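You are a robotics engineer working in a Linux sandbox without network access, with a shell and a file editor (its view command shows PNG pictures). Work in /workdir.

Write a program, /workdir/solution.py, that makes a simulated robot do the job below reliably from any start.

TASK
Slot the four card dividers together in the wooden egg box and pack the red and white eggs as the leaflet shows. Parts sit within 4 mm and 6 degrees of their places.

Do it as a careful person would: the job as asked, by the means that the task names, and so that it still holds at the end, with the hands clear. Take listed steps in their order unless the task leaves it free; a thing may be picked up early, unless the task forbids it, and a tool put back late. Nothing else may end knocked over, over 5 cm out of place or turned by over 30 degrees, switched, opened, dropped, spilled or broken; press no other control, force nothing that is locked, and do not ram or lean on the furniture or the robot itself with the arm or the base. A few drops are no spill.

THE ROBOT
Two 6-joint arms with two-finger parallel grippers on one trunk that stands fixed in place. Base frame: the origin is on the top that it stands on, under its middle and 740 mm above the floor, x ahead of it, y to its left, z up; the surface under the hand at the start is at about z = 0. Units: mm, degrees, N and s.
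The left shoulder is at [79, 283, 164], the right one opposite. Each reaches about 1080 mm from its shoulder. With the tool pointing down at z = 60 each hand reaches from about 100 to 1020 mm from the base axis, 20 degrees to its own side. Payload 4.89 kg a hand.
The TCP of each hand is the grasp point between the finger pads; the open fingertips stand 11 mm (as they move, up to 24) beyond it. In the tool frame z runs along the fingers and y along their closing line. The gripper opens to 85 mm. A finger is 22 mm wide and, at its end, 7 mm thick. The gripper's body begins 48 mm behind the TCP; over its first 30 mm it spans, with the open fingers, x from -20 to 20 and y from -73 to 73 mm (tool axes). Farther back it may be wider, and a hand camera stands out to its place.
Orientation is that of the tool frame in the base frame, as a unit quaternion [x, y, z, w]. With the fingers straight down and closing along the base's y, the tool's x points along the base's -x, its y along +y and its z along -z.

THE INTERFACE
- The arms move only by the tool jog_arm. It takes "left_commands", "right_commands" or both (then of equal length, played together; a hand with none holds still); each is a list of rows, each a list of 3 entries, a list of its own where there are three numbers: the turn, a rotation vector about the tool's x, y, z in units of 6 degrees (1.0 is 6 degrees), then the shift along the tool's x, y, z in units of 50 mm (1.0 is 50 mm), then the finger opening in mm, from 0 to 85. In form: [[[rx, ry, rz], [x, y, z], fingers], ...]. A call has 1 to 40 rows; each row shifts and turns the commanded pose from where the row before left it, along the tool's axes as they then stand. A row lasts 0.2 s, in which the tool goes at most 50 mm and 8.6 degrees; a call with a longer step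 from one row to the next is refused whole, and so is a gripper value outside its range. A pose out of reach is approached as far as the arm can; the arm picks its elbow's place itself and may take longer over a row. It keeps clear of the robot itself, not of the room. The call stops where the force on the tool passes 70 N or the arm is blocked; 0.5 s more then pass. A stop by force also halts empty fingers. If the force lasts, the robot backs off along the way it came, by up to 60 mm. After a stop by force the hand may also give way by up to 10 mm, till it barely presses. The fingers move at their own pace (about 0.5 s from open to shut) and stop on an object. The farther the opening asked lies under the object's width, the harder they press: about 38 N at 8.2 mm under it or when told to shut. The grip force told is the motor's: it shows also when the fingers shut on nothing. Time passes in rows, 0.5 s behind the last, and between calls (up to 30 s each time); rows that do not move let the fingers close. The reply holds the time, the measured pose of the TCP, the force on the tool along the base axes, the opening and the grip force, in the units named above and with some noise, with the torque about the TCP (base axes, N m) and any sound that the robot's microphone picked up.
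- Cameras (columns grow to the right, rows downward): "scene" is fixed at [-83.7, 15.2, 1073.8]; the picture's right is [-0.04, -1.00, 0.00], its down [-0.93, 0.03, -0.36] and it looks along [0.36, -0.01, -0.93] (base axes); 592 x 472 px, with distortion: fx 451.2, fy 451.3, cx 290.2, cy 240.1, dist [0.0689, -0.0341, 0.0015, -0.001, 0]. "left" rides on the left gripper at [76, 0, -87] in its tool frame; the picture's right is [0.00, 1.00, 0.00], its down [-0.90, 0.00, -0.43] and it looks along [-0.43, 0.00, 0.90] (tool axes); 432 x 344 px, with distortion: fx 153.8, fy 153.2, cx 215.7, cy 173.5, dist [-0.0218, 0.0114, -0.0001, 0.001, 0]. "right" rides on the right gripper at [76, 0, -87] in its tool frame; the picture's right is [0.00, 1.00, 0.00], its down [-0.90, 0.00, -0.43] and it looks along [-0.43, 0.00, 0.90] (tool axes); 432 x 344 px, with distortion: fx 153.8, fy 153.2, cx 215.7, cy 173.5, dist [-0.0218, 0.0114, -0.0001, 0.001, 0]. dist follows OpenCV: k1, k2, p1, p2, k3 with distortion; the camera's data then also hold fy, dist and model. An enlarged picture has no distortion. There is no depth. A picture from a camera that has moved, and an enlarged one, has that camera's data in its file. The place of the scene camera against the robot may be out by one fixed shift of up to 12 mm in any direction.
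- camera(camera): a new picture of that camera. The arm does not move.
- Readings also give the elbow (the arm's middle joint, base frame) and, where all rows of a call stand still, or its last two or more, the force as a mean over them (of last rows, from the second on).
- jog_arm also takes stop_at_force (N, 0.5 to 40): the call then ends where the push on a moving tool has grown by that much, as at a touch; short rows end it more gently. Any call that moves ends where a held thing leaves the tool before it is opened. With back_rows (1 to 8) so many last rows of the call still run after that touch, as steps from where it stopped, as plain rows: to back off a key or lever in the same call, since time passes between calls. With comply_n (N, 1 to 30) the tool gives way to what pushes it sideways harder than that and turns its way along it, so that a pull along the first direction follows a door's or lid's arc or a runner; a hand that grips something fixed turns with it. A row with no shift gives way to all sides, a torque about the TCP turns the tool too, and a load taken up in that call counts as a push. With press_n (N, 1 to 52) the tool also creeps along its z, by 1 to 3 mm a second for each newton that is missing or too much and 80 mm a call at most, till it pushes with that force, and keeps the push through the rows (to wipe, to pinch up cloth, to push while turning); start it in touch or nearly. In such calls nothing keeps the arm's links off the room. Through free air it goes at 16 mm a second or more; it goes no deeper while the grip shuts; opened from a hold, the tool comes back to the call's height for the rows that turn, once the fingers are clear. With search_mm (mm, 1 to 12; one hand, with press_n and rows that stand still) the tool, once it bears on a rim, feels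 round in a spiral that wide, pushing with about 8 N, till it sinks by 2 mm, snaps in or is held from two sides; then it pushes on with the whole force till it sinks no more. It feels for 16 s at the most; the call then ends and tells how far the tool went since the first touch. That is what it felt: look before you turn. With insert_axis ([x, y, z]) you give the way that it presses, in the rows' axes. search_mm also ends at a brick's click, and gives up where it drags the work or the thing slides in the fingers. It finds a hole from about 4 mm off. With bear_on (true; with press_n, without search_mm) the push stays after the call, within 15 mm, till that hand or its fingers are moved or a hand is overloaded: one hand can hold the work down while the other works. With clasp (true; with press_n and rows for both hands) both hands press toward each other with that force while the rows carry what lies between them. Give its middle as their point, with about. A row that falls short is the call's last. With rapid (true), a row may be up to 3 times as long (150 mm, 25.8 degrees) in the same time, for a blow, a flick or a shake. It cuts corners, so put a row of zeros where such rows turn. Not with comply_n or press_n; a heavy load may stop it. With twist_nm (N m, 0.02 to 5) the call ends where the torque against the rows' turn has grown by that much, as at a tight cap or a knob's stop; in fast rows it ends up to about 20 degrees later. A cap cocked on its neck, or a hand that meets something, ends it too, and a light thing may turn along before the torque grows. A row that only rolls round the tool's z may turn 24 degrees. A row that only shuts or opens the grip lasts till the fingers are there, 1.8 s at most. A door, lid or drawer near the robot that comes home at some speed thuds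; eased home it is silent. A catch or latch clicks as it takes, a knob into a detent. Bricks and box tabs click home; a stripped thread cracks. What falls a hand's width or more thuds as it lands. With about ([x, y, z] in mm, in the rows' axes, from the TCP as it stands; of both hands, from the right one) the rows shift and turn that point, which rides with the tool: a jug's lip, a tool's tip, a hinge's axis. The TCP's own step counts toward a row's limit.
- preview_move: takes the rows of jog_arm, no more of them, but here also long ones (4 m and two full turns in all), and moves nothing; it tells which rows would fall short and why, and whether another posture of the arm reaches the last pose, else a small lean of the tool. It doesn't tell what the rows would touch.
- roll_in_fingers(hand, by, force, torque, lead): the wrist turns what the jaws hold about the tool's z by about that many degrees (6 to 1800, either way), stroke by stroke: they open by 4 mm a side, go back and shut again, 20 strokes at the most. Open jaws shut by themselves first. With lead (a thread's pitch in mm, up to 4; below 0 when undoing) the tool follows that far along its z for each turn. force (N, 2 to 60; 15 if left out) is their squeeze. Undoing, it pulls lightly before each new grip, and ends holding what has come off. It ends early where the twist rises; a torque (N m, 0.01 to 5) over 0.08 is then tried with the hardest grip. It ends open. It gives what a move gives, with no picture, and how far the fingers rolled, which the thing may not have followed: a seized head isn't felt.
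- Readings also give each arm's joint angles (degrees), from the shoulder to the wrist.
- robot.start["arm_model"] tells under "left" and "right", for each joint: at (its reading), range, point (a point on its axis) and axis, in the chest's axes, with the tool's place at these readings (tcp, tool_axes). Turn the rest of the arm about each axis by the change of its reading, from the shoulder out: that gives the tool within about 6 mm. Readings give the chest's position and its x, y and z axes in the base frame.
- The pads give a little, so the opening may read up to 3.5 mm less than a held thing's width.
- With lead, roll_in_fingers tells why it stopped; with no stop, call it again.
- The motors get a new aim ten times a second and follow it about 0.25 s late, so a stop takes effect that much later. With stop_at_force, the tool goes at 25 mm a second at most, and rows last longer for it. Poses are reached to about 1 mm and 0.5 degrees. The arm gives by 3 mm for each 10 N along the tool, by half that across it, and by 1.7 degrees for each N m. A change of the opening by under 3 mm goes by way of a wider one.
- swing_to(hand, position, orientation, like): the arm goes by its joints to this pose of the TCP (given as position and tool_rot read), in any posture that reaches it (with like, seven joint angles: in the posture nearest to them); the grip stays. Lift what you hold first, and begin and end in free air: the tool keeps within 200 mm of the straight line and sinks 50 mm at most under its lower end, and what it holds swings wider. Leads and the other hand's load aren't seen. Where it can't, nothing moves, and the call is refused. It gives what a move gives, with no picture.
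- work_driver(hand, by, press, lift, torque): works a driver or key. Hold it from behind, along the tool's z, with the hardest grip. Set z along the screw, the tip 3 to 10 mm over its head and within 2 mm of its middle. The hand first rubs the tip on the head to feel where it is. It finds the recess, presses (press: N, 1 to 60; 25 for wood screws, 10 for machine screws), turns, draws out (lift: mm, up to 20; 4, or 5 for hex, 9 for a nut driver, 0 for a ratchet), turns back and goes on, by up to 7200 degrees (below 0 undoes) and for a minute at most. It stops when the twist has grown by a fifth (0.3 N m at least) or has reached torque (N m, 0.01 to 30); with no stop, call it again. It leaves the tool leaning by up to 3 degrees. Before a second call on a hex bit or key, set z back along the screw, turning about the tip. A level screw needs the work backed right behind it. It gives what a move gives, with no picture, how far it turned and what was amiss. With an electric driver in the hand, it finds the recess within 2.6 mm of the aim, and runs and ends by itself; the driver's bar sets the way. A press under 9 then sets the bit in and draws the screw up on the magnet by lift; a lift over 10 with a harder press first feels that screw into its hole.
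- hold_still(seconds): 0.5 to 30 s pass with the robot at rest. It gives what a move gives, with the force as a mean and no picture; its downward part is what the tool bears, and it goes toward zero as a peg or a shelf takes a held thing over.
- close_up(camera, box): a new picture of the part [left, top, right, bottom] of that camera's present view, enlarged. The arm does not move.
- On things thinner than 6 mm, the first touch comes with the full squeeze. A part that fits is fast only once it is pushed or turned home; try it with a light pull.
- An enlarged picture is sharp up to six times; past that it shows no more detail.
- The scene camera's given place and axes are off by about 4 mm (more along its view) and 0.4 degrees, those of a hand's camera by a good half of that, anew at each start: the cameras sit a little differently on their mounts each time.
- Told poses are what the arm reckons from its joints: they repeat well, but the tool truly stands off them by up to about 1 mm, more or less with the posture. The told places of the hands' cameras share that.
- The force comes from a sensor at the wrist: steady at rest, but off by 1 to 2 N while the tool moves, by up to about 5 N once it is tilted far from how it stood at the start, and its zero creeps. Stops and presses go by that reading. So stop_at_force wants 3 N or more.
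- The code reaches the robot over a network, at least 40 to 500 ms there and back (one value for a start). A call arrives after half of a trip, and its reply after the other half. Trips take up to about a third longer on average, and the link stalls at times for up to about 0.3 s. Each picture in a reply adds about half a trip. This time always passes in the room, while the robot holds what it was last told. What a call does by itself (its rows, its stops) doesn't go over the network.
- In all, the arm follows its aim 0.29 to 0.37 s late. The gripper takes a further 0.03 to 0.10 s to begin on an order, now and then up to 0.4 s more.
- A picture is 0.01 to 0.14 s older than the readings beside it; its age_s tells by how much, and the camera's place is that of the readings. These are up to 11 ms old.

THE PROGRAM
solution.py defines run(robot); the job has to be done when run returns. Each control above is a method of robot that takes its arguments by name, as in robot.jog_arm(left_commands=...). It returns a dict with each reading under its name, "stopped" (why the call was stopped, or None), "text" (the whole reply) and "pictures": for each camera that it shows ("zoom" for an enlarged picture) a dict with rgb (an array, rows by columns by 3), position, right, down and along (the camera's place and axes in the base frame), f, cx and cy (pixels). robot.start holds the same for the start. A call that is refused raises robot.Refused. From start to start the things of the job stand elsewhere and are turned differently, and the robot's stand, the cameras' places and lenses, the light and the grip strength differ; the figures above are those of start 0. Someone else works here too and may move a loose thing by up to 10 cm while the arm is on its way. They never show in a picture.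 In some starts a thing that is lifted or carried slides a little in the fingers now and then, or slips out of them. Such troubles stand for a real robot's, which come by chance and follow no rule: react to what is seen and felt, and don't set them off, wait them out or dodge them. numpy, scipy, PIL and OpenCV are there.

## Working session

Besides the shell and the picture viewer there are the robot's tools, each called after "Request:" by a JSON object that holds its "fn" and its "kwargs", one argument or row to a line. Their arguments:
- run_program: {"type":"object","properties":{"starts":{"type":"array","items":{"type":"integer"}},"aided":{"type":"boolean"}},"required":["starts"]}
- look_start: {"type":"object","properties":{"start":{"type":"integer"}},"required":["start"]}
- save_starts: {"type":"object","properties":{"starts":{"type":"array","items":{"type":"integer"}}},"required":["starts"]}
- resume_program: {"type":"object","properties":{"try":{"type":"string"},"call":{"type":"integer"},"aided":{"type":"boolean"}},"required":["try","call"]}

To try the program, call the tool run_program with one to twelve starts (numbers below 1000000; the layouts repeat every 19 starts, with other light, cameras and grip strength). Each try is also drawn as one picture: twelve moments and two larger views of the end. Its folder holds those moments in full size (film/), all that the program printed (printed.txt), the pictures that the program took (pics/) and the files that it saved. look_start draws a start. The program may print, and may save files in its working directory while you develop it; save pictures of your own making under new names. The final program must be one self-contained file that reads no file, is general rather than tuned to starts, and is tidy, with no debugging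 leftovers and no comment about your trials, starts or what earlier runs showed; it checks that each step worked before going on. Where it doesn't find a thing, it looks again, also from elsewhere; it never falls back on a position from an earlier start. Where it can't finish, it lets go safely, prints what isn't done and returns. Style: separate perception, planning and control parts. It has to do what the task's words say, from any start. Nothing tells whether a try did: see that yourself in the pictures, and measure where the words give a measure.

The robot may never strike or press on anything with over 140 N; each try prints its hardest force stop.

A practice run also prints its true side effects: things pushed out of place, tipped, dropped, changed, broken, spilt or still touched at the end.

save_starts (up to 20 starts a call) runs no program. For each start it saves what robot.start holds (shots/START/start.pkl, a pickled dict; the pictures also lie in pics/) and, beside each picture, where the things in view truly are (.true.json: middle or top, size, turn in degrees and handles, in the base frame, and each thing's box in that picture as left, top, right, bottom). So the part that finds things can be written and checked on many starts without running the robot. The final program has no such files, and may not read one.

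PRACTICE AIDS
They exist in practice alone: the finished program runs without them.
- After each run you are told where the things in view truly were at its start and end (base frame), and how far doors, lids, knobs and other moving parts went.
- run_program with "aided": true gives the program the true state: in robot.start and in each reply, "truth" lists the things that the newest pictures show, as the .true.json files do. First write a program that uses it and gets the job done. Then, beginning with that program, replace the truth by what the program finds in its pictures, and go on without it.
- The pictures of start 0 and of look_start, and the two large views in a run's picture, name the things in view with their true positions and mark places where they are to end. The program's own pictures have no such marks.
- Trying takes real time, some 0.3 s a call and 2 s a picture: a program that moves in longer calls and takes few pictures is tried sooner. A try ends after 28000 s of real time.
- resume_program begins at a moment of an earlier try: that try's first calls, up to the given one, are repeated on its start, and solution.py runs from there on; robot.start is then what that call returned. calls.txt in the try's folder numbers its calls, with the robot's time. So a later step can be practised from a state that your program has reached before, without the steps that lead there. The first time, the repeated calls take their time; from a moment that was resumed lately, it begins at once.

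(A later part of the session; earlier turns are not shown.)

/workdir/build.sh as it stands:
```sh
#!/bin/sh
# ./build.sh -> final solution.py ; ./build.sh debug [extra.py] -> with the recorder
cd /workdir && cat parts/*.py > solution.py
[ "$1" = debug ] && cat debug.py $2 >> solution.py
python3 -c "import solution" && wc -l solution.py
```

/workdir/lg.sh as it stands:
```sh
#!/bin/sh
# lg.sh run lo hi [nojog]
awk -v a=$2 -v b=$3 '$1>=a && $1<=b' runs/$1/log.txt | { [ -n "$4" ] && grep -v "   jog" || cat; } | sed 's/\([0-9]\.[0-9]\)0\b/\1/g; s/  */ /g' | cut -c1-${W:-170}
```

```bash
cd /workdir && ./build.sh; ls runs/025_start2001/pics/*.png | sed 's/.*\///; s/_zoom.png//' | sed -n 48,80p | tr '\n' ' '; sed -n 122,149p parts/22_cards.py; W=150 ./lg.sh 026_start2001 88 104 | grep -v "measure_egg" | cut -c1-150 | tail -18; cat > t1.py <<'E'
import cv2,numpy as np,glob
fs=sorted(glob.glob('runs/025_start2001/pics/*.png')); i=[k for k,f in enumerate(fs) if '/103_' in f][0]
ims=[]
for f in [fs[i+k] for k in (0,1,2,11,12,13)]:
    im=cv2.imread(f); cv2.putText(im,f[-12:-9],(3,18),0,0.6,(255,255,255),2); ims.append(im)
cv2.imwrite('tmp/o.png',np.vstack([np.hstack(ims[:3]),np.hstack(ims[3:])]))
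E
python3 t1.py
```

```text
2598 solution.py
093 103 104 108 113 118 123 127 132 137 141 146 150 155 156 166 169_right.png 170 171 172 176 185 186 195 199 208 209 218 221 230 231 240 246 

def side_by_side(cards):
    """The largest group of cards that stand parallel in a row, as in the rack."""
    def beside(a, b):
        return abs(wrap(a.yaw - b.yaw, 180)) < 7 and (np.abs(a.to_local(b.origin)[:2]) < (25, 140)).all()

    return max(([b for b in cards if beside(a, b)] for a in cards), key=len, default=[])


def held_card(view, load):
    """How a card sits in the fingers now: flat between the pads, with its end where the camera sees it."""
    normal = load.pose.axes[:, 1]
    held = Pose(load.pose.origin * [1, 0, 1], turn_onto(normal, normal * [0, 1, 0]) @ load.pose.axes)
    sign = np.sign(held.axes[0, 0])
    across = np.arange(-5, 5, 0.05)
    strip = (view.tool @ held).to_world(grid(sign * np.linspace(58, 70, 25), across))
    profile = seen_mean(_card_colour(view, strip), 0)
    sides = [_edge_place(profile[::way], across[::way], 0.3)[0] for way in (1, -1)]
    if abs(sides[0] - sides[1] - CARD_THICKNESS) < 0.8:
        held = held @ Pose.level(0, np.mean(sides), 0)
    return replace(load, pose=held @ Pose.level(card_overhang(view, view.tool @ held, sign, 14.0) or 0.0, 0, 0))


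def cardness(logs, table):
    """Over 0.55 on the cards, whose shaded faces are less blue but darker than all else."""
    colours = np.exp(logs) - 7
    shade = np.clip(table[0] - logs[..., 0] - 0.8, 0, 0.6)
 89 98.1 jog l 12 5.0 (336.5, 93.7, 76.4) F (-0.7, -0.3, 0.4) M (0.09, -0.09, 0.02) 2.7 25.3 
 90 101.3 jog l 12 9.0 (336.6, 94.2, 52.5) F (-1.0, 0.5, 6.0) M (0.07, 0.1, 0.01) 2.7 25.1 
 91 102.9 jog l 1 (336.6, 94.1, 52.5) F (-0.2, 0.2, 0.6) M (-0.03, -0.03, 0.01) 16.0 0.1 
 92 104.8 jog l 6 (336.3, 94.2, 90.4) F (-0.5, -0.9, -0.5) M (0.14, -0.06, -0.01) 16.0 0.0 
 92 104.8 # check_seat left <[ 0. 26. 42.] y0.0>
 94 107.2 jog l 7 (352.9, -8.2, 125.0) F (-0.5, 0.4, 0.0) M (-0.06, -0.05, 0.0) 16.0 0.0 
 95 107.2 fit_box => <[333. 68.5 0.4] y-7.7>
 95 107.2 card_rise => [ 0.3 -0.2]
 95 107.2 # take_card
 95 107.2 next_card_transfer => left card<[188.7 275.1 36. ] y90.0>U g<[188.7 270.9 48. ] y-90.0 l10> o20 -> <[ 0. -26. 42.] y0.0> c51
 97 111.9 jog l 17 (188.8, 261.1, 102.1) F (-0.5, -0.4, 0.9) M (0.04, -0.06, -0.02) 20.1 0.0 
 98 111.9 fit_card <[188.7 275.1 36. ] y90.0> => <[188.6 275.2 36. ] y90.0>
 99 113.2 jog l 2 (188.3, 263.3, 92.6) F (-0.5, -0.3, 0.3) M (0.02, -0.05, 0.01) 20.1 0.0 
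 100 116.1 jog l 11 6.0 (188.6, 270.9, 48.4) F (-0.3, 0.1, 0.7) M (-0.03, -0.02, 0.0) 20.1 0.0 
 101 117.2 jog l 1 (188.8, 270.8, 48.6) F (-0.1, 0.1, 1.0) M (-0.03, 0.0, 0.01) 2.7 24.8 
 102 118.2 jog l 1 (188.8, 270.8, 48.6) F (0.2, 0.0, 0.4) M (0.0, 0.04, 0.02) 2.7 25.4 
 103 119.9 jog l 5 (188.8, 271.4, 63.1) F (-0.6, 0.1, -0.4) M (0.0, -0.07, -0.03) 2.7 25.2 
 103 119.9 # slot_card left
```

View /workdir/tmp/o.png

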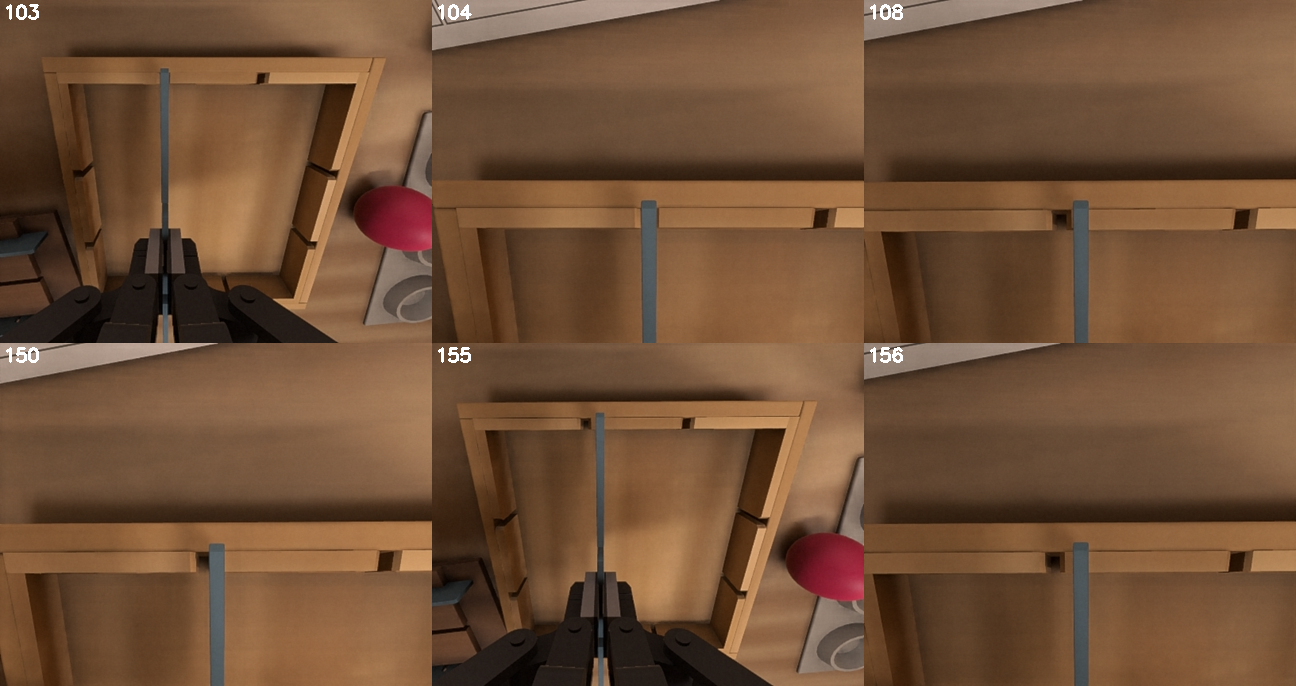

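```bash
cd /workdir && ls parts && wc -l solution.py && cmp solution.py tmp/final_025.py && grep -n "def " parts/50_job*.py && cat build.sh
```

```text
10_geometry.py
20_view.py
21_box.py
22_cards.py
23_eggs.py
24_room.py
30_arm_model.py
31_scene.py
32_routes.py
33_grasps.py
40_control.py
50_job.py
2598 solution.py
12:    def __init__(self, arms, scene):
16:    def go_above(self, arm, target, height, wanted=()):
23:    def lookouts(self):
37:    def find_leaflet_and_box(self):
61:    def calibrate(self, arm):
79:    def refit_box(self, arm):
91:    def confirm_box(self, arm, guess):
103:    def find_box(self, arm):
112:    def measure_egg(self, arm, guess):
127:    def update_egg(self, arm, known):
134:    def find_egg(self, arm, known):
143:    def update_eggs(self, arm, view):
149:        def matches(spot, egg, tolerance):
160:    def _without_lookalikes(self, view):
168:    def find_racked_cards(self, arm, view):
184:    def _card_stripe(self, arm, around, reach):
188:    def _card_on(self, arm, stripe):
200:    def find_fallen_card(self, arm):
213:    def refit_card(self, arm, card):
223:    def look_into_box(self, arm):
234:    def survey(self):
267:    def __init__(self, robot):
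275:    def work(self):
289:    def step(self):
311:    def deliver(self, arm):
323:    def _hover(self, transfer):
333:    def _grasp(self, arm, transfer, width, squeeze):
350:    def _pick(self, arm, transfer, width, squeeze):
355:    def take_card(self):
371:    def drag_card(self):
388:    def pass_card(self, giver):
413:    def _above_release(self, arm, plan_release, height):
426:    def slot_card(self, arm):
446:    def check_seat(self, arm, groove):
473:    def take_egg(self):
488:    def set_egg_down(self, arm):
516:    def _let_down(self, arm):
523:    def put_aside(self, arm):
534:    def clear_away(self):
544:def run(robot):
#!/bin/sh
# ./build.sh -> final solution.py ; ./build.sh debug [extra.py] -> with the recorder
cd /workdir && cat parts/*.py > solution.py
[ "$1" = debug ] && cat debug.py $2 >> solution.py
python3 -c "import solution" && wc -l solution.py
```

```bash
cd /workdir && cat parts/50_job*.py
```

```text
# =============================================================================
# The job: looking
# =============================================================================

LOOKOUTS = [("right", (310.0, -170.0)), ("left", (310.0, 200.0)), ("left", (170.0, -220.0)), ("right", (450.0, -380.0)),
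            ("right", (420.0, 0.0)), ("left", (170.0, 0.0)), ("right", (280.0, -560.0)), ("left", (450.0, 340.0))]


class Surveyor:
    """Takes the cameras to where they are needed and keeps the scene up to date."""

    def __init__(self, arms, scene):
        self.arms, self.scene = arms, scene
        self.table_colours = {}     # by camera

    def go_above(self, arm, target, height, wanted=()):
        poses = viewpoints(arm.hand, np.asarray(target), height, wanted, self.scene)
        pose = next((pose for pose in poses if idle_place(arm.hand, [pose], self.arms.other(arm).hand)), None)
        if pose is None:
            raise Setback(f"the {arm.side} camera can't get above {np.round(target[:2])}")
        self.arms.travel(arm, pose)

    def lookouts(self):
        """Take the hands to one place after another, high over the table."""
        for side, (x, y) in LOOKOUTS:
            arm = self.arms[side]
            ahead = Pose(np.array([x + 30, y, SURVEY_HEIGHT]), pointing_down(0))
            try:
                if arm.hand.slack([ahead])[0] > 5:
                    self.arms.travel(arm, ahead)
                else:
                    self.go_above(arm, (x, y), SURVEY_HEIGHT)
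            except Setback:
                continue
            yield arm, self.arms.look(arm)

    def find_leaflet_and_box(self):
        scene, views, box = self.scene, [], None
        for arm in self.arms:
            if scene.leaflet is None and arm.pose.origin[2] < SURVEY_HEIGHT - 5:
                arm.follow([arm.pose.shifted(UP * (SURVEY_HEIGHT - arm.pose.origin[2]))])
        for arm, view in self.lookouts():
            views.append(view)
            self.table_colours.setdefault(arm.side, view.table_colour())
            box = search_box(view, view.tool.origin, 330) or box
            if len(views) < 2:
                continue
            scene.leaflet = find_leaflet(views) or scene.leaflet
            if scene.leaflet is not None and scene.plan is None:
                corners = block_corners(*([middle - 75, middle + 75] for middle in PLAN_MIDDLE), [0])
                for reader in (self.arms.other(arm), arm):
                    scene.plan = scene.plan or read_plan(
                        self.arms.look(reader, sheet_frame(scene.leaflet).to_world(corners)), scene.leaflet)
            if box is not None and scene.plan is not None:
                scene.box = along_grain(self.arms.look(arm, rim_corners(box, 15)), box)
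                if abs(wrap(scene.box.yaw)) > 45:
                    scene.plan = {(-left, ahead): colour for (ahead, left), colour in scene.plan.items()}
                return
        raise Setback("the leaflet or the box wasn't found")

    def calibrate(self, arm):
        """Measure on the box how the camera really sits on the hand."""
        views, boxes = [], []
        for pose in calibration_poses(arm.hand, self.scene):
            self.arms.travel(arm, pose)
            view = self.arms.look(arm, rim_corners(self.scene.box, 15))
            box = fit_box(view, self.scene.box, roughly=True)
            if box is not None:
                views.append(view)
                boxes.append(box)
        if len(views) >= 4:
            mount, box, misfit = fit_mount(views, boxes, arm.mount)
            if misfit < 0.7:
                arm.mount, self.scene.box = mount, box
                return
        self.scene.box = None
        raise Setback("the box didn't stay put while it was measured")

    def refit_box(self, arm):
        """Measure the box from where the hand is, and give the picture; None if it isn't where it was."""
        scene = self.scene
        view = self.arms.look(arm, rim_corners(scene.box, 15))
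        for egg in scene.eggs:
            view.hide_spheres(egg.spheres, 2.0)
        box = fit_box(view, scene.box, len(scene.filled) == len(GROOVES))
        if box is None:
            return None
        scene.move_box(box)
        return view

    def confirm_box(self, arm, guess):
        """Measure the box from above a rough guess, and tell whether it is there; its old place stands if not."""
        scene = self.scene
        before = scene.box, scene.eggs
        self.go_above(arm, guess.origin, 170.0)
        if span(guess.origin, scene.box.origin) > 8 or abs(wrap(guess.yaw - scene.box.yaw, 90)) > 2.5:
            scene.move_box(guess)
        if self.refit_box(arm):
            return True
        scene.box, scene.eggs = before
        return False

    def find_box(self, arm):
        """Search for the box round its last place, from ever higher up."""
        known = self.scene.box
        for height in (170.0, 260.0, 400.0):
            self.go_above(arm, known.origin, height)
            if self.confirm_box(arm, search_box(self.arms.look(arm), known.origin, 0.7 * height) or known):
                return
        raise Setback("the box wasn't found")

    def measure_egg(self, arm, guess):
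        """The egg near the guess as it lies now, or None."""
        scene = self.scene
        view = self.arms.look(arm, guess.centre + block_corners(*[[-36, 36]] * 3))
        for egg in scene.eggs:
            if span(view.onto_height(egg.centre, guess.centre[2]), guess.centre) > 28:
                view.hide_spheres(egg.spheres)
        if scene.behind_box(guess.centre, view.camera.origin):
            view.hide(rim_corners(scene.box, 1.5))
        support = scene.support(guess.centre)
        egg = measure_egg(view, guess, support)
        if egg is None and guess.outlines:
            egg = measure_egg(view, replace(guess, outlines=()), support)
        return egg.resting_on(support) if egg is not None and 0 < egg.foot - support < 2.5 else egg

    def update_egg(self, arm, known):
        egg = self.measure_egg(arm, known)
        self.scene.remove(known)
        if egg is not None:
            self.scene.eggs = [other for other in self.scene.eggs if span(other.centre, egg.centre) > 30] + [egg]
        return egg

    def find_egg(self, arm, known):
        """Measure an egg from where the hand is, else from above it; None if it isn't there."""
        egg = self.update_egg(arm, known)
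        if egg is None:
            self.scene.eggs.append(known)
            self.go_above(arm, known.centre, 170.0)
            egg = self.update_egg(arm, known)
        return egg

    def update_eggs(self, arm, view):
        """Keep the eggs that show where they were, and measure all else that looks like one."""
        scene = self.scene
        view.hide(leaflet_corners(scene.leaflet))
        spots = spot_eggs(view)

        def matches(spot, egg, tolerance):
            shown_at = view.onto_height(egg.centre, spot.centre[2])
            return spot.colour == egg.colour and span(shown_at, spot.centre) < tolerance

        for egg in scene.loose_eggs():
            if view.share_seen(egg.centre, 25) > 0.8 and not any(matches(spot, egg, 7) for spot in spots):
                self.update_egg(arm, egg)
        for spot in spots:
            if not any(matches(spot, egg, 25) for egg in scene.eggs):
                self.update_egg(arm, spot)

    def _without_lookalikes(self, view):
        """Blank all that could be taken for a card that is still missing."""
        for corners in [leaflet_corners(self.scene.leaflet), *POST_BLOCKS]:
            view.hide(corners)
        for card in self.scene.all_cards():
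            view.hide(card.corners)
        return view

    def find_racked_cards(self, arm, view):
        scene = self.scene
        guesses = spot_cards(self._without_lookalikes(view), view.tool.origin, 270)
        guesses = side_by_side([pose for pose in guesses if not scene.in_box(pose.origin)
                                and min(scene.tray.distance(pose.origin), scene.cloth.distance(pose.origin)) > 15])
        if not guesses:
            return
        self.go_above(arm, np.mean([pose.origin for pose in guesses], axis=0), 170.0)
        for guess in guesses[:len(scene.missing_cards())]:
            view = self.arms.look(arm, guess.to_world(block_corners([-100, 100], [-25, 25], [0])))
            pose = fit_card(view, guess)
            if pose is not None and stands_upright(view, pose):
                scene.cards.append(Card(pose, notch_contrast(view, pose) > 0.25))
                if all(span(slot.origin, pose.origin) > 15 for slot in scene.rack):
                    scene.rack.append(pose)

    def _card_stripe(self, arm, around, reach):
        view = self.arms.look(arm, np.append(around[:2], 20) + block_corners([-reach, reach], [-reach, reach], [0]))
        return view, spot_fallen_card(self._without_lookalikes(view), around, reach, self.table_colours[arm.side])

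    def _card_on(self, arm, stripe):
        """The card that lies on this stripe, measured from both sides; or None."""
        sightings = []
        for aside in (85, -85, 0):
            self.go_above(arm, stripe.to_world([0, aside, 0]), 170.0, stripe.to_world([[-90, 0, 0], [90, 0, 0]]))
            view, seen = self._card_stripe(arm, stripe.origin, 115)
            if seen is not None:
                sightings.append((view, seen))
        if len(sightings) < 2:
            return None
        return measure_fallen_card(*zip(*sightings), self.table_colours[arm.side], self.scene.missing_cards()[0])

    def find_fallen_card(self, arm):
        """Look for a card that lies anywhere and anyhow: round the box, round the rack and below the hand."""
        scene, stripes = self.scene, []
        for place in [(slot.origin, 200) for slot in [scene.box] + scene.rack[:1]] + [(arm.pose.origin, 380)]:
            _, stripe = self._card_stripe(arm, *place)
            if stripe is not None and all(span(stripe.origin, other.origin) > 50 for other in stripes):
                stripes.append(stripe)
        card = next(filter(None, (self._card_on(arm, stripe) for stripe in stripes)), None)
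        if card is not None and scene.groove_of(card):
            scene.filled.append(scene.groove_of(card))
        elif card is not None:
            scene.cards.append(card)

    def refit_card(self, arm, card):
        """The card's pose as the hand sees it before it takes it; None if it has been moved."""
        view = self.arms.look(arm, card.pose.to_world(block_corners([-97, 97], [-15, 15], [0])))
        if not card.fallen:
            pose = fit_card(view, card.pose)
            return pose if pose and np.abs(replace(card, pose=pose).corners - card.corners).max() < 4 else None
        for other in self.scene.without(card).all_cards():
            view.hide(other.corners)
        return refit_fallen_card(view, card, self.table_colours[arm.side])

    def look_into_box(self, arm):
        """Measure the box with its dividers, and all the eggs in it, from close by."""
        scene = self.scene
        self.go_above(arm, scene.box.origin, 220.0)
        if not self.refit_box(arm):
            self.find_box(arm)
        for egg in [egg for egg in scene.eggs if scene.in_box(egg.centre)]:
            self.update_egg(arm, egg)
        if scene.eggs_missing():
            self.update_eggs(arm, self.arms.look(arm))

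    def survey(self):
        """Look over the table, from more places while something is missing."""
        scene = self.scene
        for count, (arm, view) in enumerate(self.lookouts()):
            box = search_box(view, scene.box.origin, 150)
            if box is not None and span(box.origin, scene.box.origin) > 10:
                with suppress(Setback):
                    self.confirm_box(arm, box)
                    self.arms.travel(arm, view.tool)
            if count == 0:
                scene.tray, scene.cloth = map(Patch, find_clutter(view, scene.leaflet, scene.box))
            self.update_eggs(arm, view)
            with suppress(Setback):
                if count and scene.missing_cards() and not scene.cards:
                    self.find_racked_cards(arm, view)
                if count and scene.missing_cards():
                    self.find_fallen_card(arm)
                if count % 3 == 0 and scene.eggs_missing() and len(scene.filled) == len(GROOVES):
                    self.look_into_box(arm)
            if not scene.missing_cards() and not scene.eggs_missing():
                return


# =============================================================================
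# The job: handling
# =============================================================================

MOST_STEPS, MOST_SETBACKS = 160, 20
SLOT_NUDGES = [(0, 0, 0), (1, 0, 0), (-1, 0, 0), (0, 0.8, 0), (0, -0.8, 0),     # along the card, across it, turn
               (0, 0, 0.7), (0, 0, -0.7), (2, 0, 0), (-2, 0, 0), (0, 1.6, 0), (0, -1.6, 0)]


class Job:
    def __init__(self, robot):
        self.scene = Scene()
        self.arms = Arms(robot, self.scene)
        self.surveyor = Surveyor(self.arms, self.scene)
        self.transfer = None        # the one under way
        self.attempts = 0           # at putting its load where it belongs
        self.surveyed = False

    def work(self):
        """Take step after step, and tell whether the job got done."""
        setbacks = 0
        for _ in range(MOST_STEPS):
            try:
                if self.step():
                    return True
            except (Setback, ValueError) as setback:      # a fit raises the latter if it has too little to go on
                print(f"Looking again: {setback}.")
                setbacks, self.surveyed = setbacks + 1, False
                if setbacks == MOST_SETBACKS:
                    break
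        return False

    def step(self):
        scene = self.scene
        loaded = next((arm for arm in self.arms if arm.load is not None), None)
        uncalibrated = next((arm for arm in self.arms if arm.mount is arm.told_mount), None)
        if scene.box is None:
            self.surveyor.find_leaflet_and_box()
        elif uncalibrated:
            self.surveyor.calibrate(uncalibrated)
        elif loaded:
            self.deliver(loaded)
        elif not self.surveyed:
            self.surveyor.survey()
            self.surveyed = True
        elif len(scene.filled) < len(GROOVES):
            self.take_card()
        elif scene.open_cells():
            self.take_egg()
        else:
            self.surveyor.look_into_box(self.arms[self.transfer.side])
            return not scene.open_cells()
        return False

    def deliver(self, arm):
        self.attempts += 1
        if self.attempts > (2 if isinstance(arm.load, Egg) else 3):
            self.scene.failed.append(self.transfer.grasp)
            self.put_aside(arm)
        elif isinstance(arm.load, Egg):
            self.set_egg_down(arm)
        elif self.transfer.by_edges:
            self.pass_card(arm)
        else:
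            self.slot_card(arm)

    def _hover(self, transfer):
        arm = self.arms[transfer.side]
        arm.fingers = transfer.opening
        try:
            self.arms.travel(arm, transfer.grasp.backed(HOVER), [transfer.grasp, transfer.grasp.shifted(UP * 95)])
        except Setback:
            self.scene.failed.append(transfer.grasp)
            raise
        return arm

    def _grasp(self, arm, transfer, width, squeeze):
        """Go in from the hover and close; back out if the thing isn't held then."""
        hover = transfer.grasp.backed(HOVER - 10)
        arm.follow([hover])
        if transfer.by_edges:
            if arm.feel(transfer.grasp.backed(-4.5), 3.5, 12.0):
                arm.withdraw(-0.4 * arm.pose.axes[:, 2])
            blocked = transfer.grasp.to_local(arm.pose.origin)[2] < -5
        else:
            blocked = arm.feel(transfer.grasp, 6.0, 0.0) or span(arm.pose.origin, transfer.grasp.origin) > 3
        if blocked or not arm.grip(transfer.thing, width, squeeze):
            self.scene.failed.append(transfer.grasp)
            arm.set_fingers(transfer.opening)
            arm.withdraw(hover.origin - arm.pose.origin)
            raise Setback("the fingers didn't get there" if blocked else "the fingers closed on nothing")
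        self.transfer, self.attempts = transfer, 0

    def _pick(self, arm, transfer, width, squeeze):
        self.scene.remove(transfer.thing)
        self._grasp(arm, transfer, width, squeeze)
        arm.withdraw(UP * 15)

    def take_card(self):
        scene = self.scene
        transfer = next_card_transfer((self.arms.left.hand, self.arms.right.hand), scene)
        if transfer is None:
            self.drag_card()
            return
        arm, known = self._hover(transfer), transfer.thing
        pose = self.surveyor.refit_card(arm, known)
        if pose is None:
            scene.cards = [card for card in scene.cards if card.fallen != known.fallen]
            raise Setback("a card isn't where it was")
        scene.remove(known)
        grasp = pose @ known.pose.inverse() @ transfer.grasp
        transfer = replace(transfer, thing=replace(known, pose=pose), grasp=grasp)
        self._pick(arm, transfer, *((CARD_HEIGHT, EDGE_SQUEEZE) if transfer.by_edges else (CARD_THICKNESS,) * 2))

    def drag_card(self):
        """Slide a fallen card with the fingertips to where they can get round it."""
        for card, arm in itertools.product([card for card in self.scene.cards if card.fallen], self.arms):
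            drag = card_drag(arm.hand, card, self.arms.other(arm).hand, self.scene)
            if drag is not None:
                pose, shift = drag
                arm.fingers = 0.0
                self.arms.travel(arm, pose.shifted(UP * 30), [pose, pose.shifted(shift)])
                self.scene.remove(card)
                self.surveyed = False
                if arm.feel(pose.shifted(-UP * 14), 4.0, 22.0):
                    arm.drag(shift, 4.0)
                arm.withdraw(UP * 50)
                return
        self.scene.cards = []
        raise Setback("no card is there that can be taken")

    def pass_card(self, giver):
        """Let the other hand take a card that is held by its edges."""
        taker, groove = self.arms.other(giver), self.transfer.goal
        poses = meeting_poses(giver.hand, taker.hand, groove, self.scene)
        if poses is None:
            raise Setback("the hands have no room to meet")
        offer, grasp = poses
        self.arms.travel(giver, offer)
        taker.fingers = CARD_OPENING
        if not self.arms.go(taker, grasp.backed(MEETING_GAP)):
            raise Setback("the hands have no way to meet")
        try:
            taker.follow([grasp.backed(HOVER)])
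            giver.pause()
            card = giver.load.moved(giver.pose)
            pose = card_line(taker.look(card.corners), card.pose, 7.0) or card.pose
            grasp = pose @ (offer @ giver.load.pose).inverse() @ grasp
            transfer = Transfer(taker.side, replace(card, pose=pose), grasp, CARD_OPENING, groove, 0.0)
            self._grasp(taker, transfer, CARD_THICKNESS, CARD_THICKNESS)
        except Setback:
            taker.follow([grasp.backed(MEETING_GAP)])
            raise
        giver.set_fingers(CARD_HEIGHT + 14)
        giver.follow([offer.backed(MEETING_GAP)])

    def _above_release(self, arm, plan_release, height):
        """Bring the load over its place in the box, measured anew, and give the pose to let go at."""
        for just_found in (False, True):
            release, _ = plan_release(arm.hand, self.transfer.goal, self.arms.other(arm).hand, self.scene)
            if release is None:
                break
            self.arms.travel(arm, release.shifted(UP * height), [release])
            box = self.scene.box
            if self.surveyor.refit_box(arm) or just_found:
                return self.scene.box @ box.inverse() @ release
            self.surveyor.find_box(arm)
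        raise Setback("the place in the box can't be reached")

    def slot_card(self, arm):
        seat = self._above_release(arm, card_release, 50.0) @ arm.load.pose
        for nudge in SLOT_NUDGES:
            ends = arm.load.pose.to_world([[-CARD_HALF_LENGTH, 0, 0], [CARD_HALF_LENGTH, 0, 0]])
            in_sight = ends[ends[:, 0].argmax()] + [[-28, 0, 0], [28, 0, 0]]
            arm.load = held_card(arm.look(arm.pose.to_world(in_sight)), arm.load)
            release = seat @ Pose.level(*nudge) @ arm.load.pose.inverse()
            arm.follow([release.shifted(UP * (CARD_HEIGHT + 18))])
            if not arm.feel(release.shifted(UP * (CARD_HEIGHT - 5)), 5.0, 10.0):
                arm.feel(release.shifted(-UP * 3), 9.0, 9.0)
            short = arm.pose.origin[2] - release.origin[2]
            if short < 13:
                break
            arm.withdraw(UP * max(50 - short, 5))
        else:
            raise Setback("the card doesn't enter its grooves")
        arm.set_fingers(16.0)
        arm.withdraw(UP * 40)
        self.check_seat(arm, self.transfer.goal)

    def check_seat(self, arm, groove):
        """See that the card is home, and press it down with the fingertips where it stands proud."""
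        scene = self.scene
        for _ in range(4):
            seat = scene.box @ groove
            self.surveyor.go_above(arm, seat.origin + 95 * unit((scene.box.origin - seat.origin) * [1, 1, 0]), 125.0)
            view = self.surveyor.refit_box(arm)
            if view is None:
                self.surveyor.find_box(arm)
                continue
            seat = scene.box @ groove
            rises = card_rise(view, seat)
            if rises is None:
                break
            if rises.max() < 2.2:
                scene.filled.append(groove)
                return
            arm.fingers = 0.0
            pose = pressing_pose(arm.hand, seat.to_world([50 * np.sign(rises[1] - rises[0]), 0, 0]),
                                 self.arms.other(arm).hand, scene)
            if pose is None:
                break
            self.arms.travel(arm, pose.shifted(UP * 25), [pose])
            arm.feel(pose.shifted(-UP * 3), 10.0, 12.0)
            arm.withdraw(UP * 25)
        raise Setback("the card doesn't sit in its grooves")

    def take_egg(self):
        scene = self.scene
        transfer = next_egg_transfer((self.arms.right.hand, self.arms.left.hand), scene)
        if transfer is None:
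            scene.eggs = [egg for egg in scene.eggs if scene.cell_of(egg)]
            raise Setback("no egg is there that can be taken")
        arm = self._hover(transfer)
        egg = self.surveyor.find_egg(arm, transfer.thing)
        if egg is None:
            raise Setback("an egg isn't where it was")
        adapted = adapted_transfer(transfer, egg, arm.hand, scene)
        if adapted is not None:
            self._hover(transfer)
            self._pick(arm, adapted, egg.width(adapted.grasp.axes[:, 1]), EGG_SQUEEZE)

    def set_egg_down(self, arm):
        scene, goal = self.scene, self.transfer.goal
        in_cell = goal in CELLS
        if in_cell:
            release = self._above_release(arm, egg_release, 65.0)
        else:
            release, _ = egg_release(arm.hand, goal, self.arms.other(arm).hand, scene)
            if release is None:
                raise Setback("the spot for the egg can't be reached")
            self.arms.travel(arm, release.shifted(UP * 80), [release])
        centre = release.to_world(arm.load.centre)
        view = arm.look(arm.pose.to_world(arm.load.centre + block_corners(*[[-30, 30]] * 3)))
        arm.load = held_egg(view, arm.load) or arm.load
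        release = release.shifted(centre - release.to_world(arm.load.centre))
        arm.follow([release.shifted(UP * 55)])
        arm.feel(release.shifted(-UP * 5), 3.5, 12.0)
        short = arm.pose.origin[2] - release.origin[2]
        if short > 7:
            scene.failed.append(release)
            arm.withdraw(UP * (70 - short))
            raise Setback("the egg met something on its way down")
        egg = arm.load.moved(arm.pose)
        scene.detours = 0 if in_cell else scene.detours + 1
        arm.set_fingers(release_opening(arm.load, in_cell))
        arm.withdraw(-HOVER * arm.pose.axes[:, 2])
        if self.surveyor.find_egg(arm, egg) is None:
            raise Setback("the egg didn't stay where it was put")

    def _let_down(self, arm):
        """Lower the load until it rests on something, and let go."""
        spheres = arm.load.moved(arm.pose).spheres
        arm.feel(arm.aim.shifted(-UP * ((spheres[:, 2] - spheres[:, 3]).min() + 8)), 3.5, 16.0)
        arm.set_fingers(arm.opening + 18)
        arm.withdraw(-HOVER * arm.pose.axes[:, 2])

    def put_aside(self, arm):
        """Set the load down on a bare spot of the table, or where it is if the hand gets to none."""
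        release = table_release(arm.hand, self.arms.other(arm).hand, self.scene)
        self.surveyed = False
        try:
            if release is not None:
                self.arms.travel(arm, release.shifted(UP * 80), [release])
        finally:
            if arm.load is not None:
                self._let_down(arm)

    def clear_away(self):
        """Set down what a hand still holds, and take both hands off the table."""
        for arm in sorted(self.arms, key=lambda arm: arm.load is None):
            for action in [self.put_aside] * (arm.load is not None) + [self.arms.park]:
                try:
                    action(arm)
                except Setback as setback:
                    print(f"While clearing away, {setback}.")


def run(robot):
    job = Job(robot)
    done = job.work()
    job.clear_away()
    print("The dividers are slotted and the eggs packed." if done else f"Not done: {job.scene.left_to_do()}.")
```

```bash
cd /workdir && ls -d */025* */*/025* 2>/dev/null | head -20; d=$(ls -d */025_start2001 2>/dev/null | head -1); echo $d; ls $d; cat $d/printed.txt; sed -n 95,165p $d/calls.txt | cut -c1-220
```

```text
runs/025_start2001
runs/025_start2002
runs/025_start2003
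runs/025_start2004
runs/025_start2005
runs/025_start2006
runs/025_start2007
runs/025_start2008
runs/025_start2009
runs/025_start2010
runs/025_start2011
runs/025_start2012
runs/025_start2001
calls.txt
film
film.png
pics
printed.txt
solution.py
Looking again: the card doesn't enter its grooves.
The dividers are slotted and the eggs packed.
95 96.5 s jog_arm
96 98.1 s jog_arm
97 99.8 s jog_arm
98 99.8 s close_up
99 101.0 s jog_arm
100 102.5 s jog_arm
101 104.3 s jog_arm
102 104.3 s close_up
103 105.5 s jog_arm
104 107.0 s jog_arm
105 108.8 s jog_arm
106 108.8 s close_up
107 110.0 s jog_arm
108 111.5 s jog_arm
109 113.3 s jog_arm
110 113.3 s close_up
111 114.5 s jog_arm
112 116.1 s jog_arm
113 117.8 s jog_arm
114 117.8 s close_up
115 119.0 s jog_arm
116 120.5 s jog_arm
117 122.3 s jog_arm
118 122.3 s close_up
119 123.5 s jog_arm
120 125.0 s jog_arm
121 126.8 s jog_arm
122 126.8 s close_up
123 128.0 s jog_arm
124 129.5 s jog_arm
125 131.2 s jog_arm
126 131.3 s close_up
127 132.4 s jog_arm
128 134.0 s jog_arm
129 135.7 s jog_arm
130 135.8 s close_up
131 136.9 s jog_arm
132 138.5 s jog_arm
133 140.2 s jog_arm
134 140.3 s close_up
135 140.5 s close_up
136 141.9 s jog_arm
137 145.0 s jog_arm
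138 148.1 s jog_arm
139 149.7 s jog_arm
140 151.6 s jog_arm
141 151.8 s preview_move
142 154.2 s jog_arm
143 154.2 s close_up
144 154.6 s preview_move
145 161.3 s jog_arm
146 161.4 s camera
147 161.7 s close_up
148 162.1 s close_up
149 162.5 s close_up
150 162.8 s preview_move
151 166.7 s jog_arm
152 166.8 s close_up
153 168.0 s jog_arm
154 170.9 s jog_arm
155 172.0 s jog_arm
156 173.0 s jog_arm
157 174.7 s jog_arm
158 174.9 s preview_move
159 179.4 s jog_arm
160 179.5 s close_up
161 179.7 s close_up
162 180.9 s jog_arm
163 184.0 s jog_arm
164 187.1 s jog_arm
165 188.7 s jog_arm
```

```bash
cd /workdir && cat parts/40_control.py
```

```text
# =============================================================================
# Control
# =============================================================================

ROW_TURN, ROW_SHIFT, MOST_ROWS = 6.0, 50.0, 40
EGG_SQUEEZE = 9.5           # the opening asked lies this far under an egg's width
EDGE_SQUEEZE = 3.0          # a card held by its edges is only just pinched


class Setback(Exception):
    """A step didn't go as expected; the job looks again and goes on from what it finds."""


def camera_pose(picture):
    axes = np.column_stack([picture["right"], picture["down"], picture["along"]])
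    return Pose(np.array(picture["position"], float), Rotation.from_matrix(axes).as_matrix())


def eased(length):
    """Places, one a row, that cover a length given in full rows, starting and ending gently."""
    for count in itertools.count(1):
        speeds = np.minimum(np.minimum(np.arange(1, count + 1), np.arange(count, 0, -1)) / 4, 1)
        if speeds.sum() >= length:
            return np.cumsum(speeds) * length / speeds.sum()


class Arm:
    """One arm with its gripper and camera."""

    def __init__(self, robot, side):
        self.robot, self.side = robot, side
        self._read(robot.start)
        self.aim, self.fingers, self.load = self.pose, 85.0, None
        self.trail = []     # the poses that it set out from, the latest first
        self.lens = robot.start["pictures"][side]
        self.told_mount = self.mount = self.pose.inverse() @ camera_pose(self.lens)

    @property
    def hand(self):
        return Hand(self.side, self.pose, max(self.opening, self.fingers), self.load)

    def _read(self, reply):
        axes = Rotation.from_quat(reply[f"{self.side}_tool_rot"]).as_matrix()
        self.pose = Pose(np.array(reply[f"{self.side}_position"], float), axes)
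        self.opening = float(reply[f"{self.side}_opening"])
        self.force = np.array(reply[f"{self.side}_wrist_force"], float)

    def _play(self, poses, **options):
        """Run one row for each pose, and tell whether the call was stopped."""
        rows = [[(a.turn_to(b) / ROW_TURN).tolist(), (a.to_local(b.origin) / ROW_SHIFT).tolist(), self.fingers]
                for a, b in zip([self.aim] + poses, poses)]
        try:
            reply = self.robot.jog_arm(**{f"{self.side}_commands": rows}, **options)
        except self.robot.Refused as refusal:
            raise Setback(f"a move was refused: {refusal}") from refusal
        self._read(reply)
        self.aim = self.pose if reply["stopped"] else poses[-1]
        if self.load is not None and self.opening < self.fingers + 1.2:
            self.set_fingers(self.fingers + 8)
            raise Setback(f"the {self.side} hand has lost what it held")
        return bool(reply["stopped"])

    def can_follow(self, path):
        """Ask the robot whether it reaches every pose of a path."""
        poses = path[::-1][::len(path) // MOST_ROWS + 1][::-1]
        rows = [[(a.turn_to(b) / ROW_TURN).tolist(), (a.to_local(b.origin) / ROW_SHIFT).tolist(), self.fingers]
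                for a, b in zip([self.aim] + poses, poses)]
        try:
            return "fall short" not in self.robot.preview_move(**{f"{self.side}_commands": rows})["text"]
        except self.robot.Refused:
            return False

    def follow(self, path, pace=1.0):
        """Move through free air."""
        path = [self.aim] + path
        step = 46.0 if self.load is None else 34.0
        lengths = [max(span(a.origin, b.origin) / step, np.linalg.norm(a.turn_to(b)) / 8.2) / pace
                   for a, b in zip(path, path[1:])]
        marks = np.append(0, np.cumsum(lengths) + 1e-9)
        calls = int(marks[-1] / (MOST_ROWS - 5)) + 1
        for call in range(calls):
            places = np.interp(marks[-1] * call / calls + eased(marks[-1] / calls), marks, np.arange(len(path)))
            poses = [path[int(place)].toward(path[min(int(place) + 1, len(path) - 1)], place % 1) for place in places]
            if self._play(poses + poses[-1:]) or span(self.pose.origin, self.aim.origin) > 8:
                self.aim = self.pose
                self.pause()
                raise Setback(f"the {self.side} arm was held up on its way")
        self.aim = self.aim.toward(self.pose, 0.3)

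    def feel(self, goal, force, gentle):
        """Move straight, the last stretch slowly, and tell whether something resisted with this force."""
        length = span(goal.origin, self.aim.origin)
        brisk = max(length - gentle, 0.0)
        places = np.append(np.linspace(0, brisk, int(np.ceil(brisk / 4.8)) + 1)[1:],
                           np.linspace(brisk, length, int((length - brisk) / 1.2) + 2)[1:])
        poses = [self.aim.toward(goal, place / length) for place in places]
        return any(self._play(poses[k:k + MOST_ROWS], stop_at_force=force) for k in range(0, len(poses), MOST_ROWS))

    def drag(self, shift, force):
        """Move level, stretch by stretch, while the fingertips press down; stop where that is resisted."""
        stretches = int(np.ceil(np.linalg.norm(shift) / 13))
        for _ in range(stretches):
            poses = [self.aim.shifted(shift * share / stretches) for share in (0, 0, 0, 0.3, 0.6, 1)]
            self._play(poses, press_n=force)
            if self.force @ unit(shift) < -force:
                break
        self.aim = self.pose

    def withdraw(self, shift):
        self.follow([self.aim.shifted(shift)], 0.4)

    def pause(self):
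        self._play([self.aim])

    def set_fingers(self, opening):
        self.load, self.fingers = None, float(np.clip(opening, 0, 85))
        self.pause()

    def grip(self, thing, width, squeeze):
        """Close on a thing, and tell whether the fingers stopped at its width."""
        self.set_fingers(width - squeeze)
        self.pause()
        if self.fingers + 1.2 < self.opening < width + 5:
            self.load = thing.moved(self.pose.inverse())
        return self.load is not None

    def look(self, points=None):
        """A picture of the hand's camera, enlarged to these points if there are any."""
        if points is None:
            picture = self.robot.camera(camera=self.side)["pictures"][self.side]
        else:
            local = (self.pose @ self.mount).to_local(points).reshape(-1, 3)
            size = np.array(np.shape(self.lens["rgb"])[1::-1], float)
            pixels = local[:, :2] / np.maximum(local[:, 2:], 10) * self.lens["f"] + [self.lens["cx"], self.lens["cy"]]
            low, high = np.clip([pixels.min(axis=0), pixels.max(axis=0)], 0, size)
            half = size / 2 * np.clip(((high - low) / size).max(), 1 / 6, 1)
            middle = np.clip((low + high) / 2, half, size - half)
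            box = np.round([middle - half, middle + half]).ravel().tolist()
            picture = self.robot.close_up(camera=self.side, box=box)["pictures"]["zoom"]
        tool = Pose(self.pose.origin, camera_pose(picture).axes @ self.told_mount.axes.T)
        return View(picture, tool, self.mount, self.opening)


class Arms:
    """Both arms, kept out of each other's way."""

    def __init__(self, robot, scene):
        self.scene = scene
        self.left, self.right = Arm(robot, "left"), Arm(robot, "right")

    def __iter__(self):
        return iter((self.left, self.right))

    def __getitem__(self, side):
        return self.left if side == "left" else self.right

    def other(self, arm):
        return self.right if arm is self.left else self.left

    def go(self, arm, goal):
        """Move one arm while the other stands still, and tell whether there was a way."""
        if span(arm.pose.origin, goal.origin) < 2 and np.linalg.norm(arm.pose.turn_to(goal)) < 1:
            return True
        for path in itertools.islice(routes(arm.hand, goal, self.other(arm).hand, self.scene), 5):
            if arm.can_follow(path):
                arm.trail = [arm.pose] + arm.trail[:2]
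                arm.follow(path)
                return True
        return False

    def park(self, arm):
        """Take a hand to a waiting place; if it is hemmed in, first back to where it came from."""
        return any(self.go(arm, start) and any(self.go(arm, place) for place in parking_places(arm.side))
                   for start in [arm.pose] + arm.trail)

    def travel(self, arm, goal, then=()):
        """Take a hand to the goal; the other arm makes room for that and for the poses that follow."""
        other = self.other(arm)
        if other.pose.origin[2] < UNSEEN_HEIGHT:
            self.park(other)
        for _ in range(2):
            for place in [other.pose] + parking_places(other.side):
                clear = arm.hand.slack([goal, *then], replace(other.hand, pose=place)).min() > -4
                if clear and self.go(other, place) and self.go(arm, goal):
                    return
            self.park(arm)
        raise Setback(f"the {arm.side} hand has no clear way")

    def look(self, arm, points=None):
        """A picture in which the arms and what the hand holds are blanked."""
        view = arm.look(points)
        for each in self:
            posture = each.hand.posture
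            for name in posture.rods:
                centres, radii = posture.link_spheres([name])
                ahead = view.camera.to_local(centres[0])[:, 2] > radii
                view.hide_spheres(np.column_stack([centres[0], radii])[ahead])
        if arm.load is not None:
            view.hide_spheres(arm.load.moved(view.tool).spheres, 2.0 * isinstance(arm.load, Egg))
        view.hide(self.other(arm).pose.to_world(block_corners([-55, 100], [-70, 70], [25, -170])))
        return view
```

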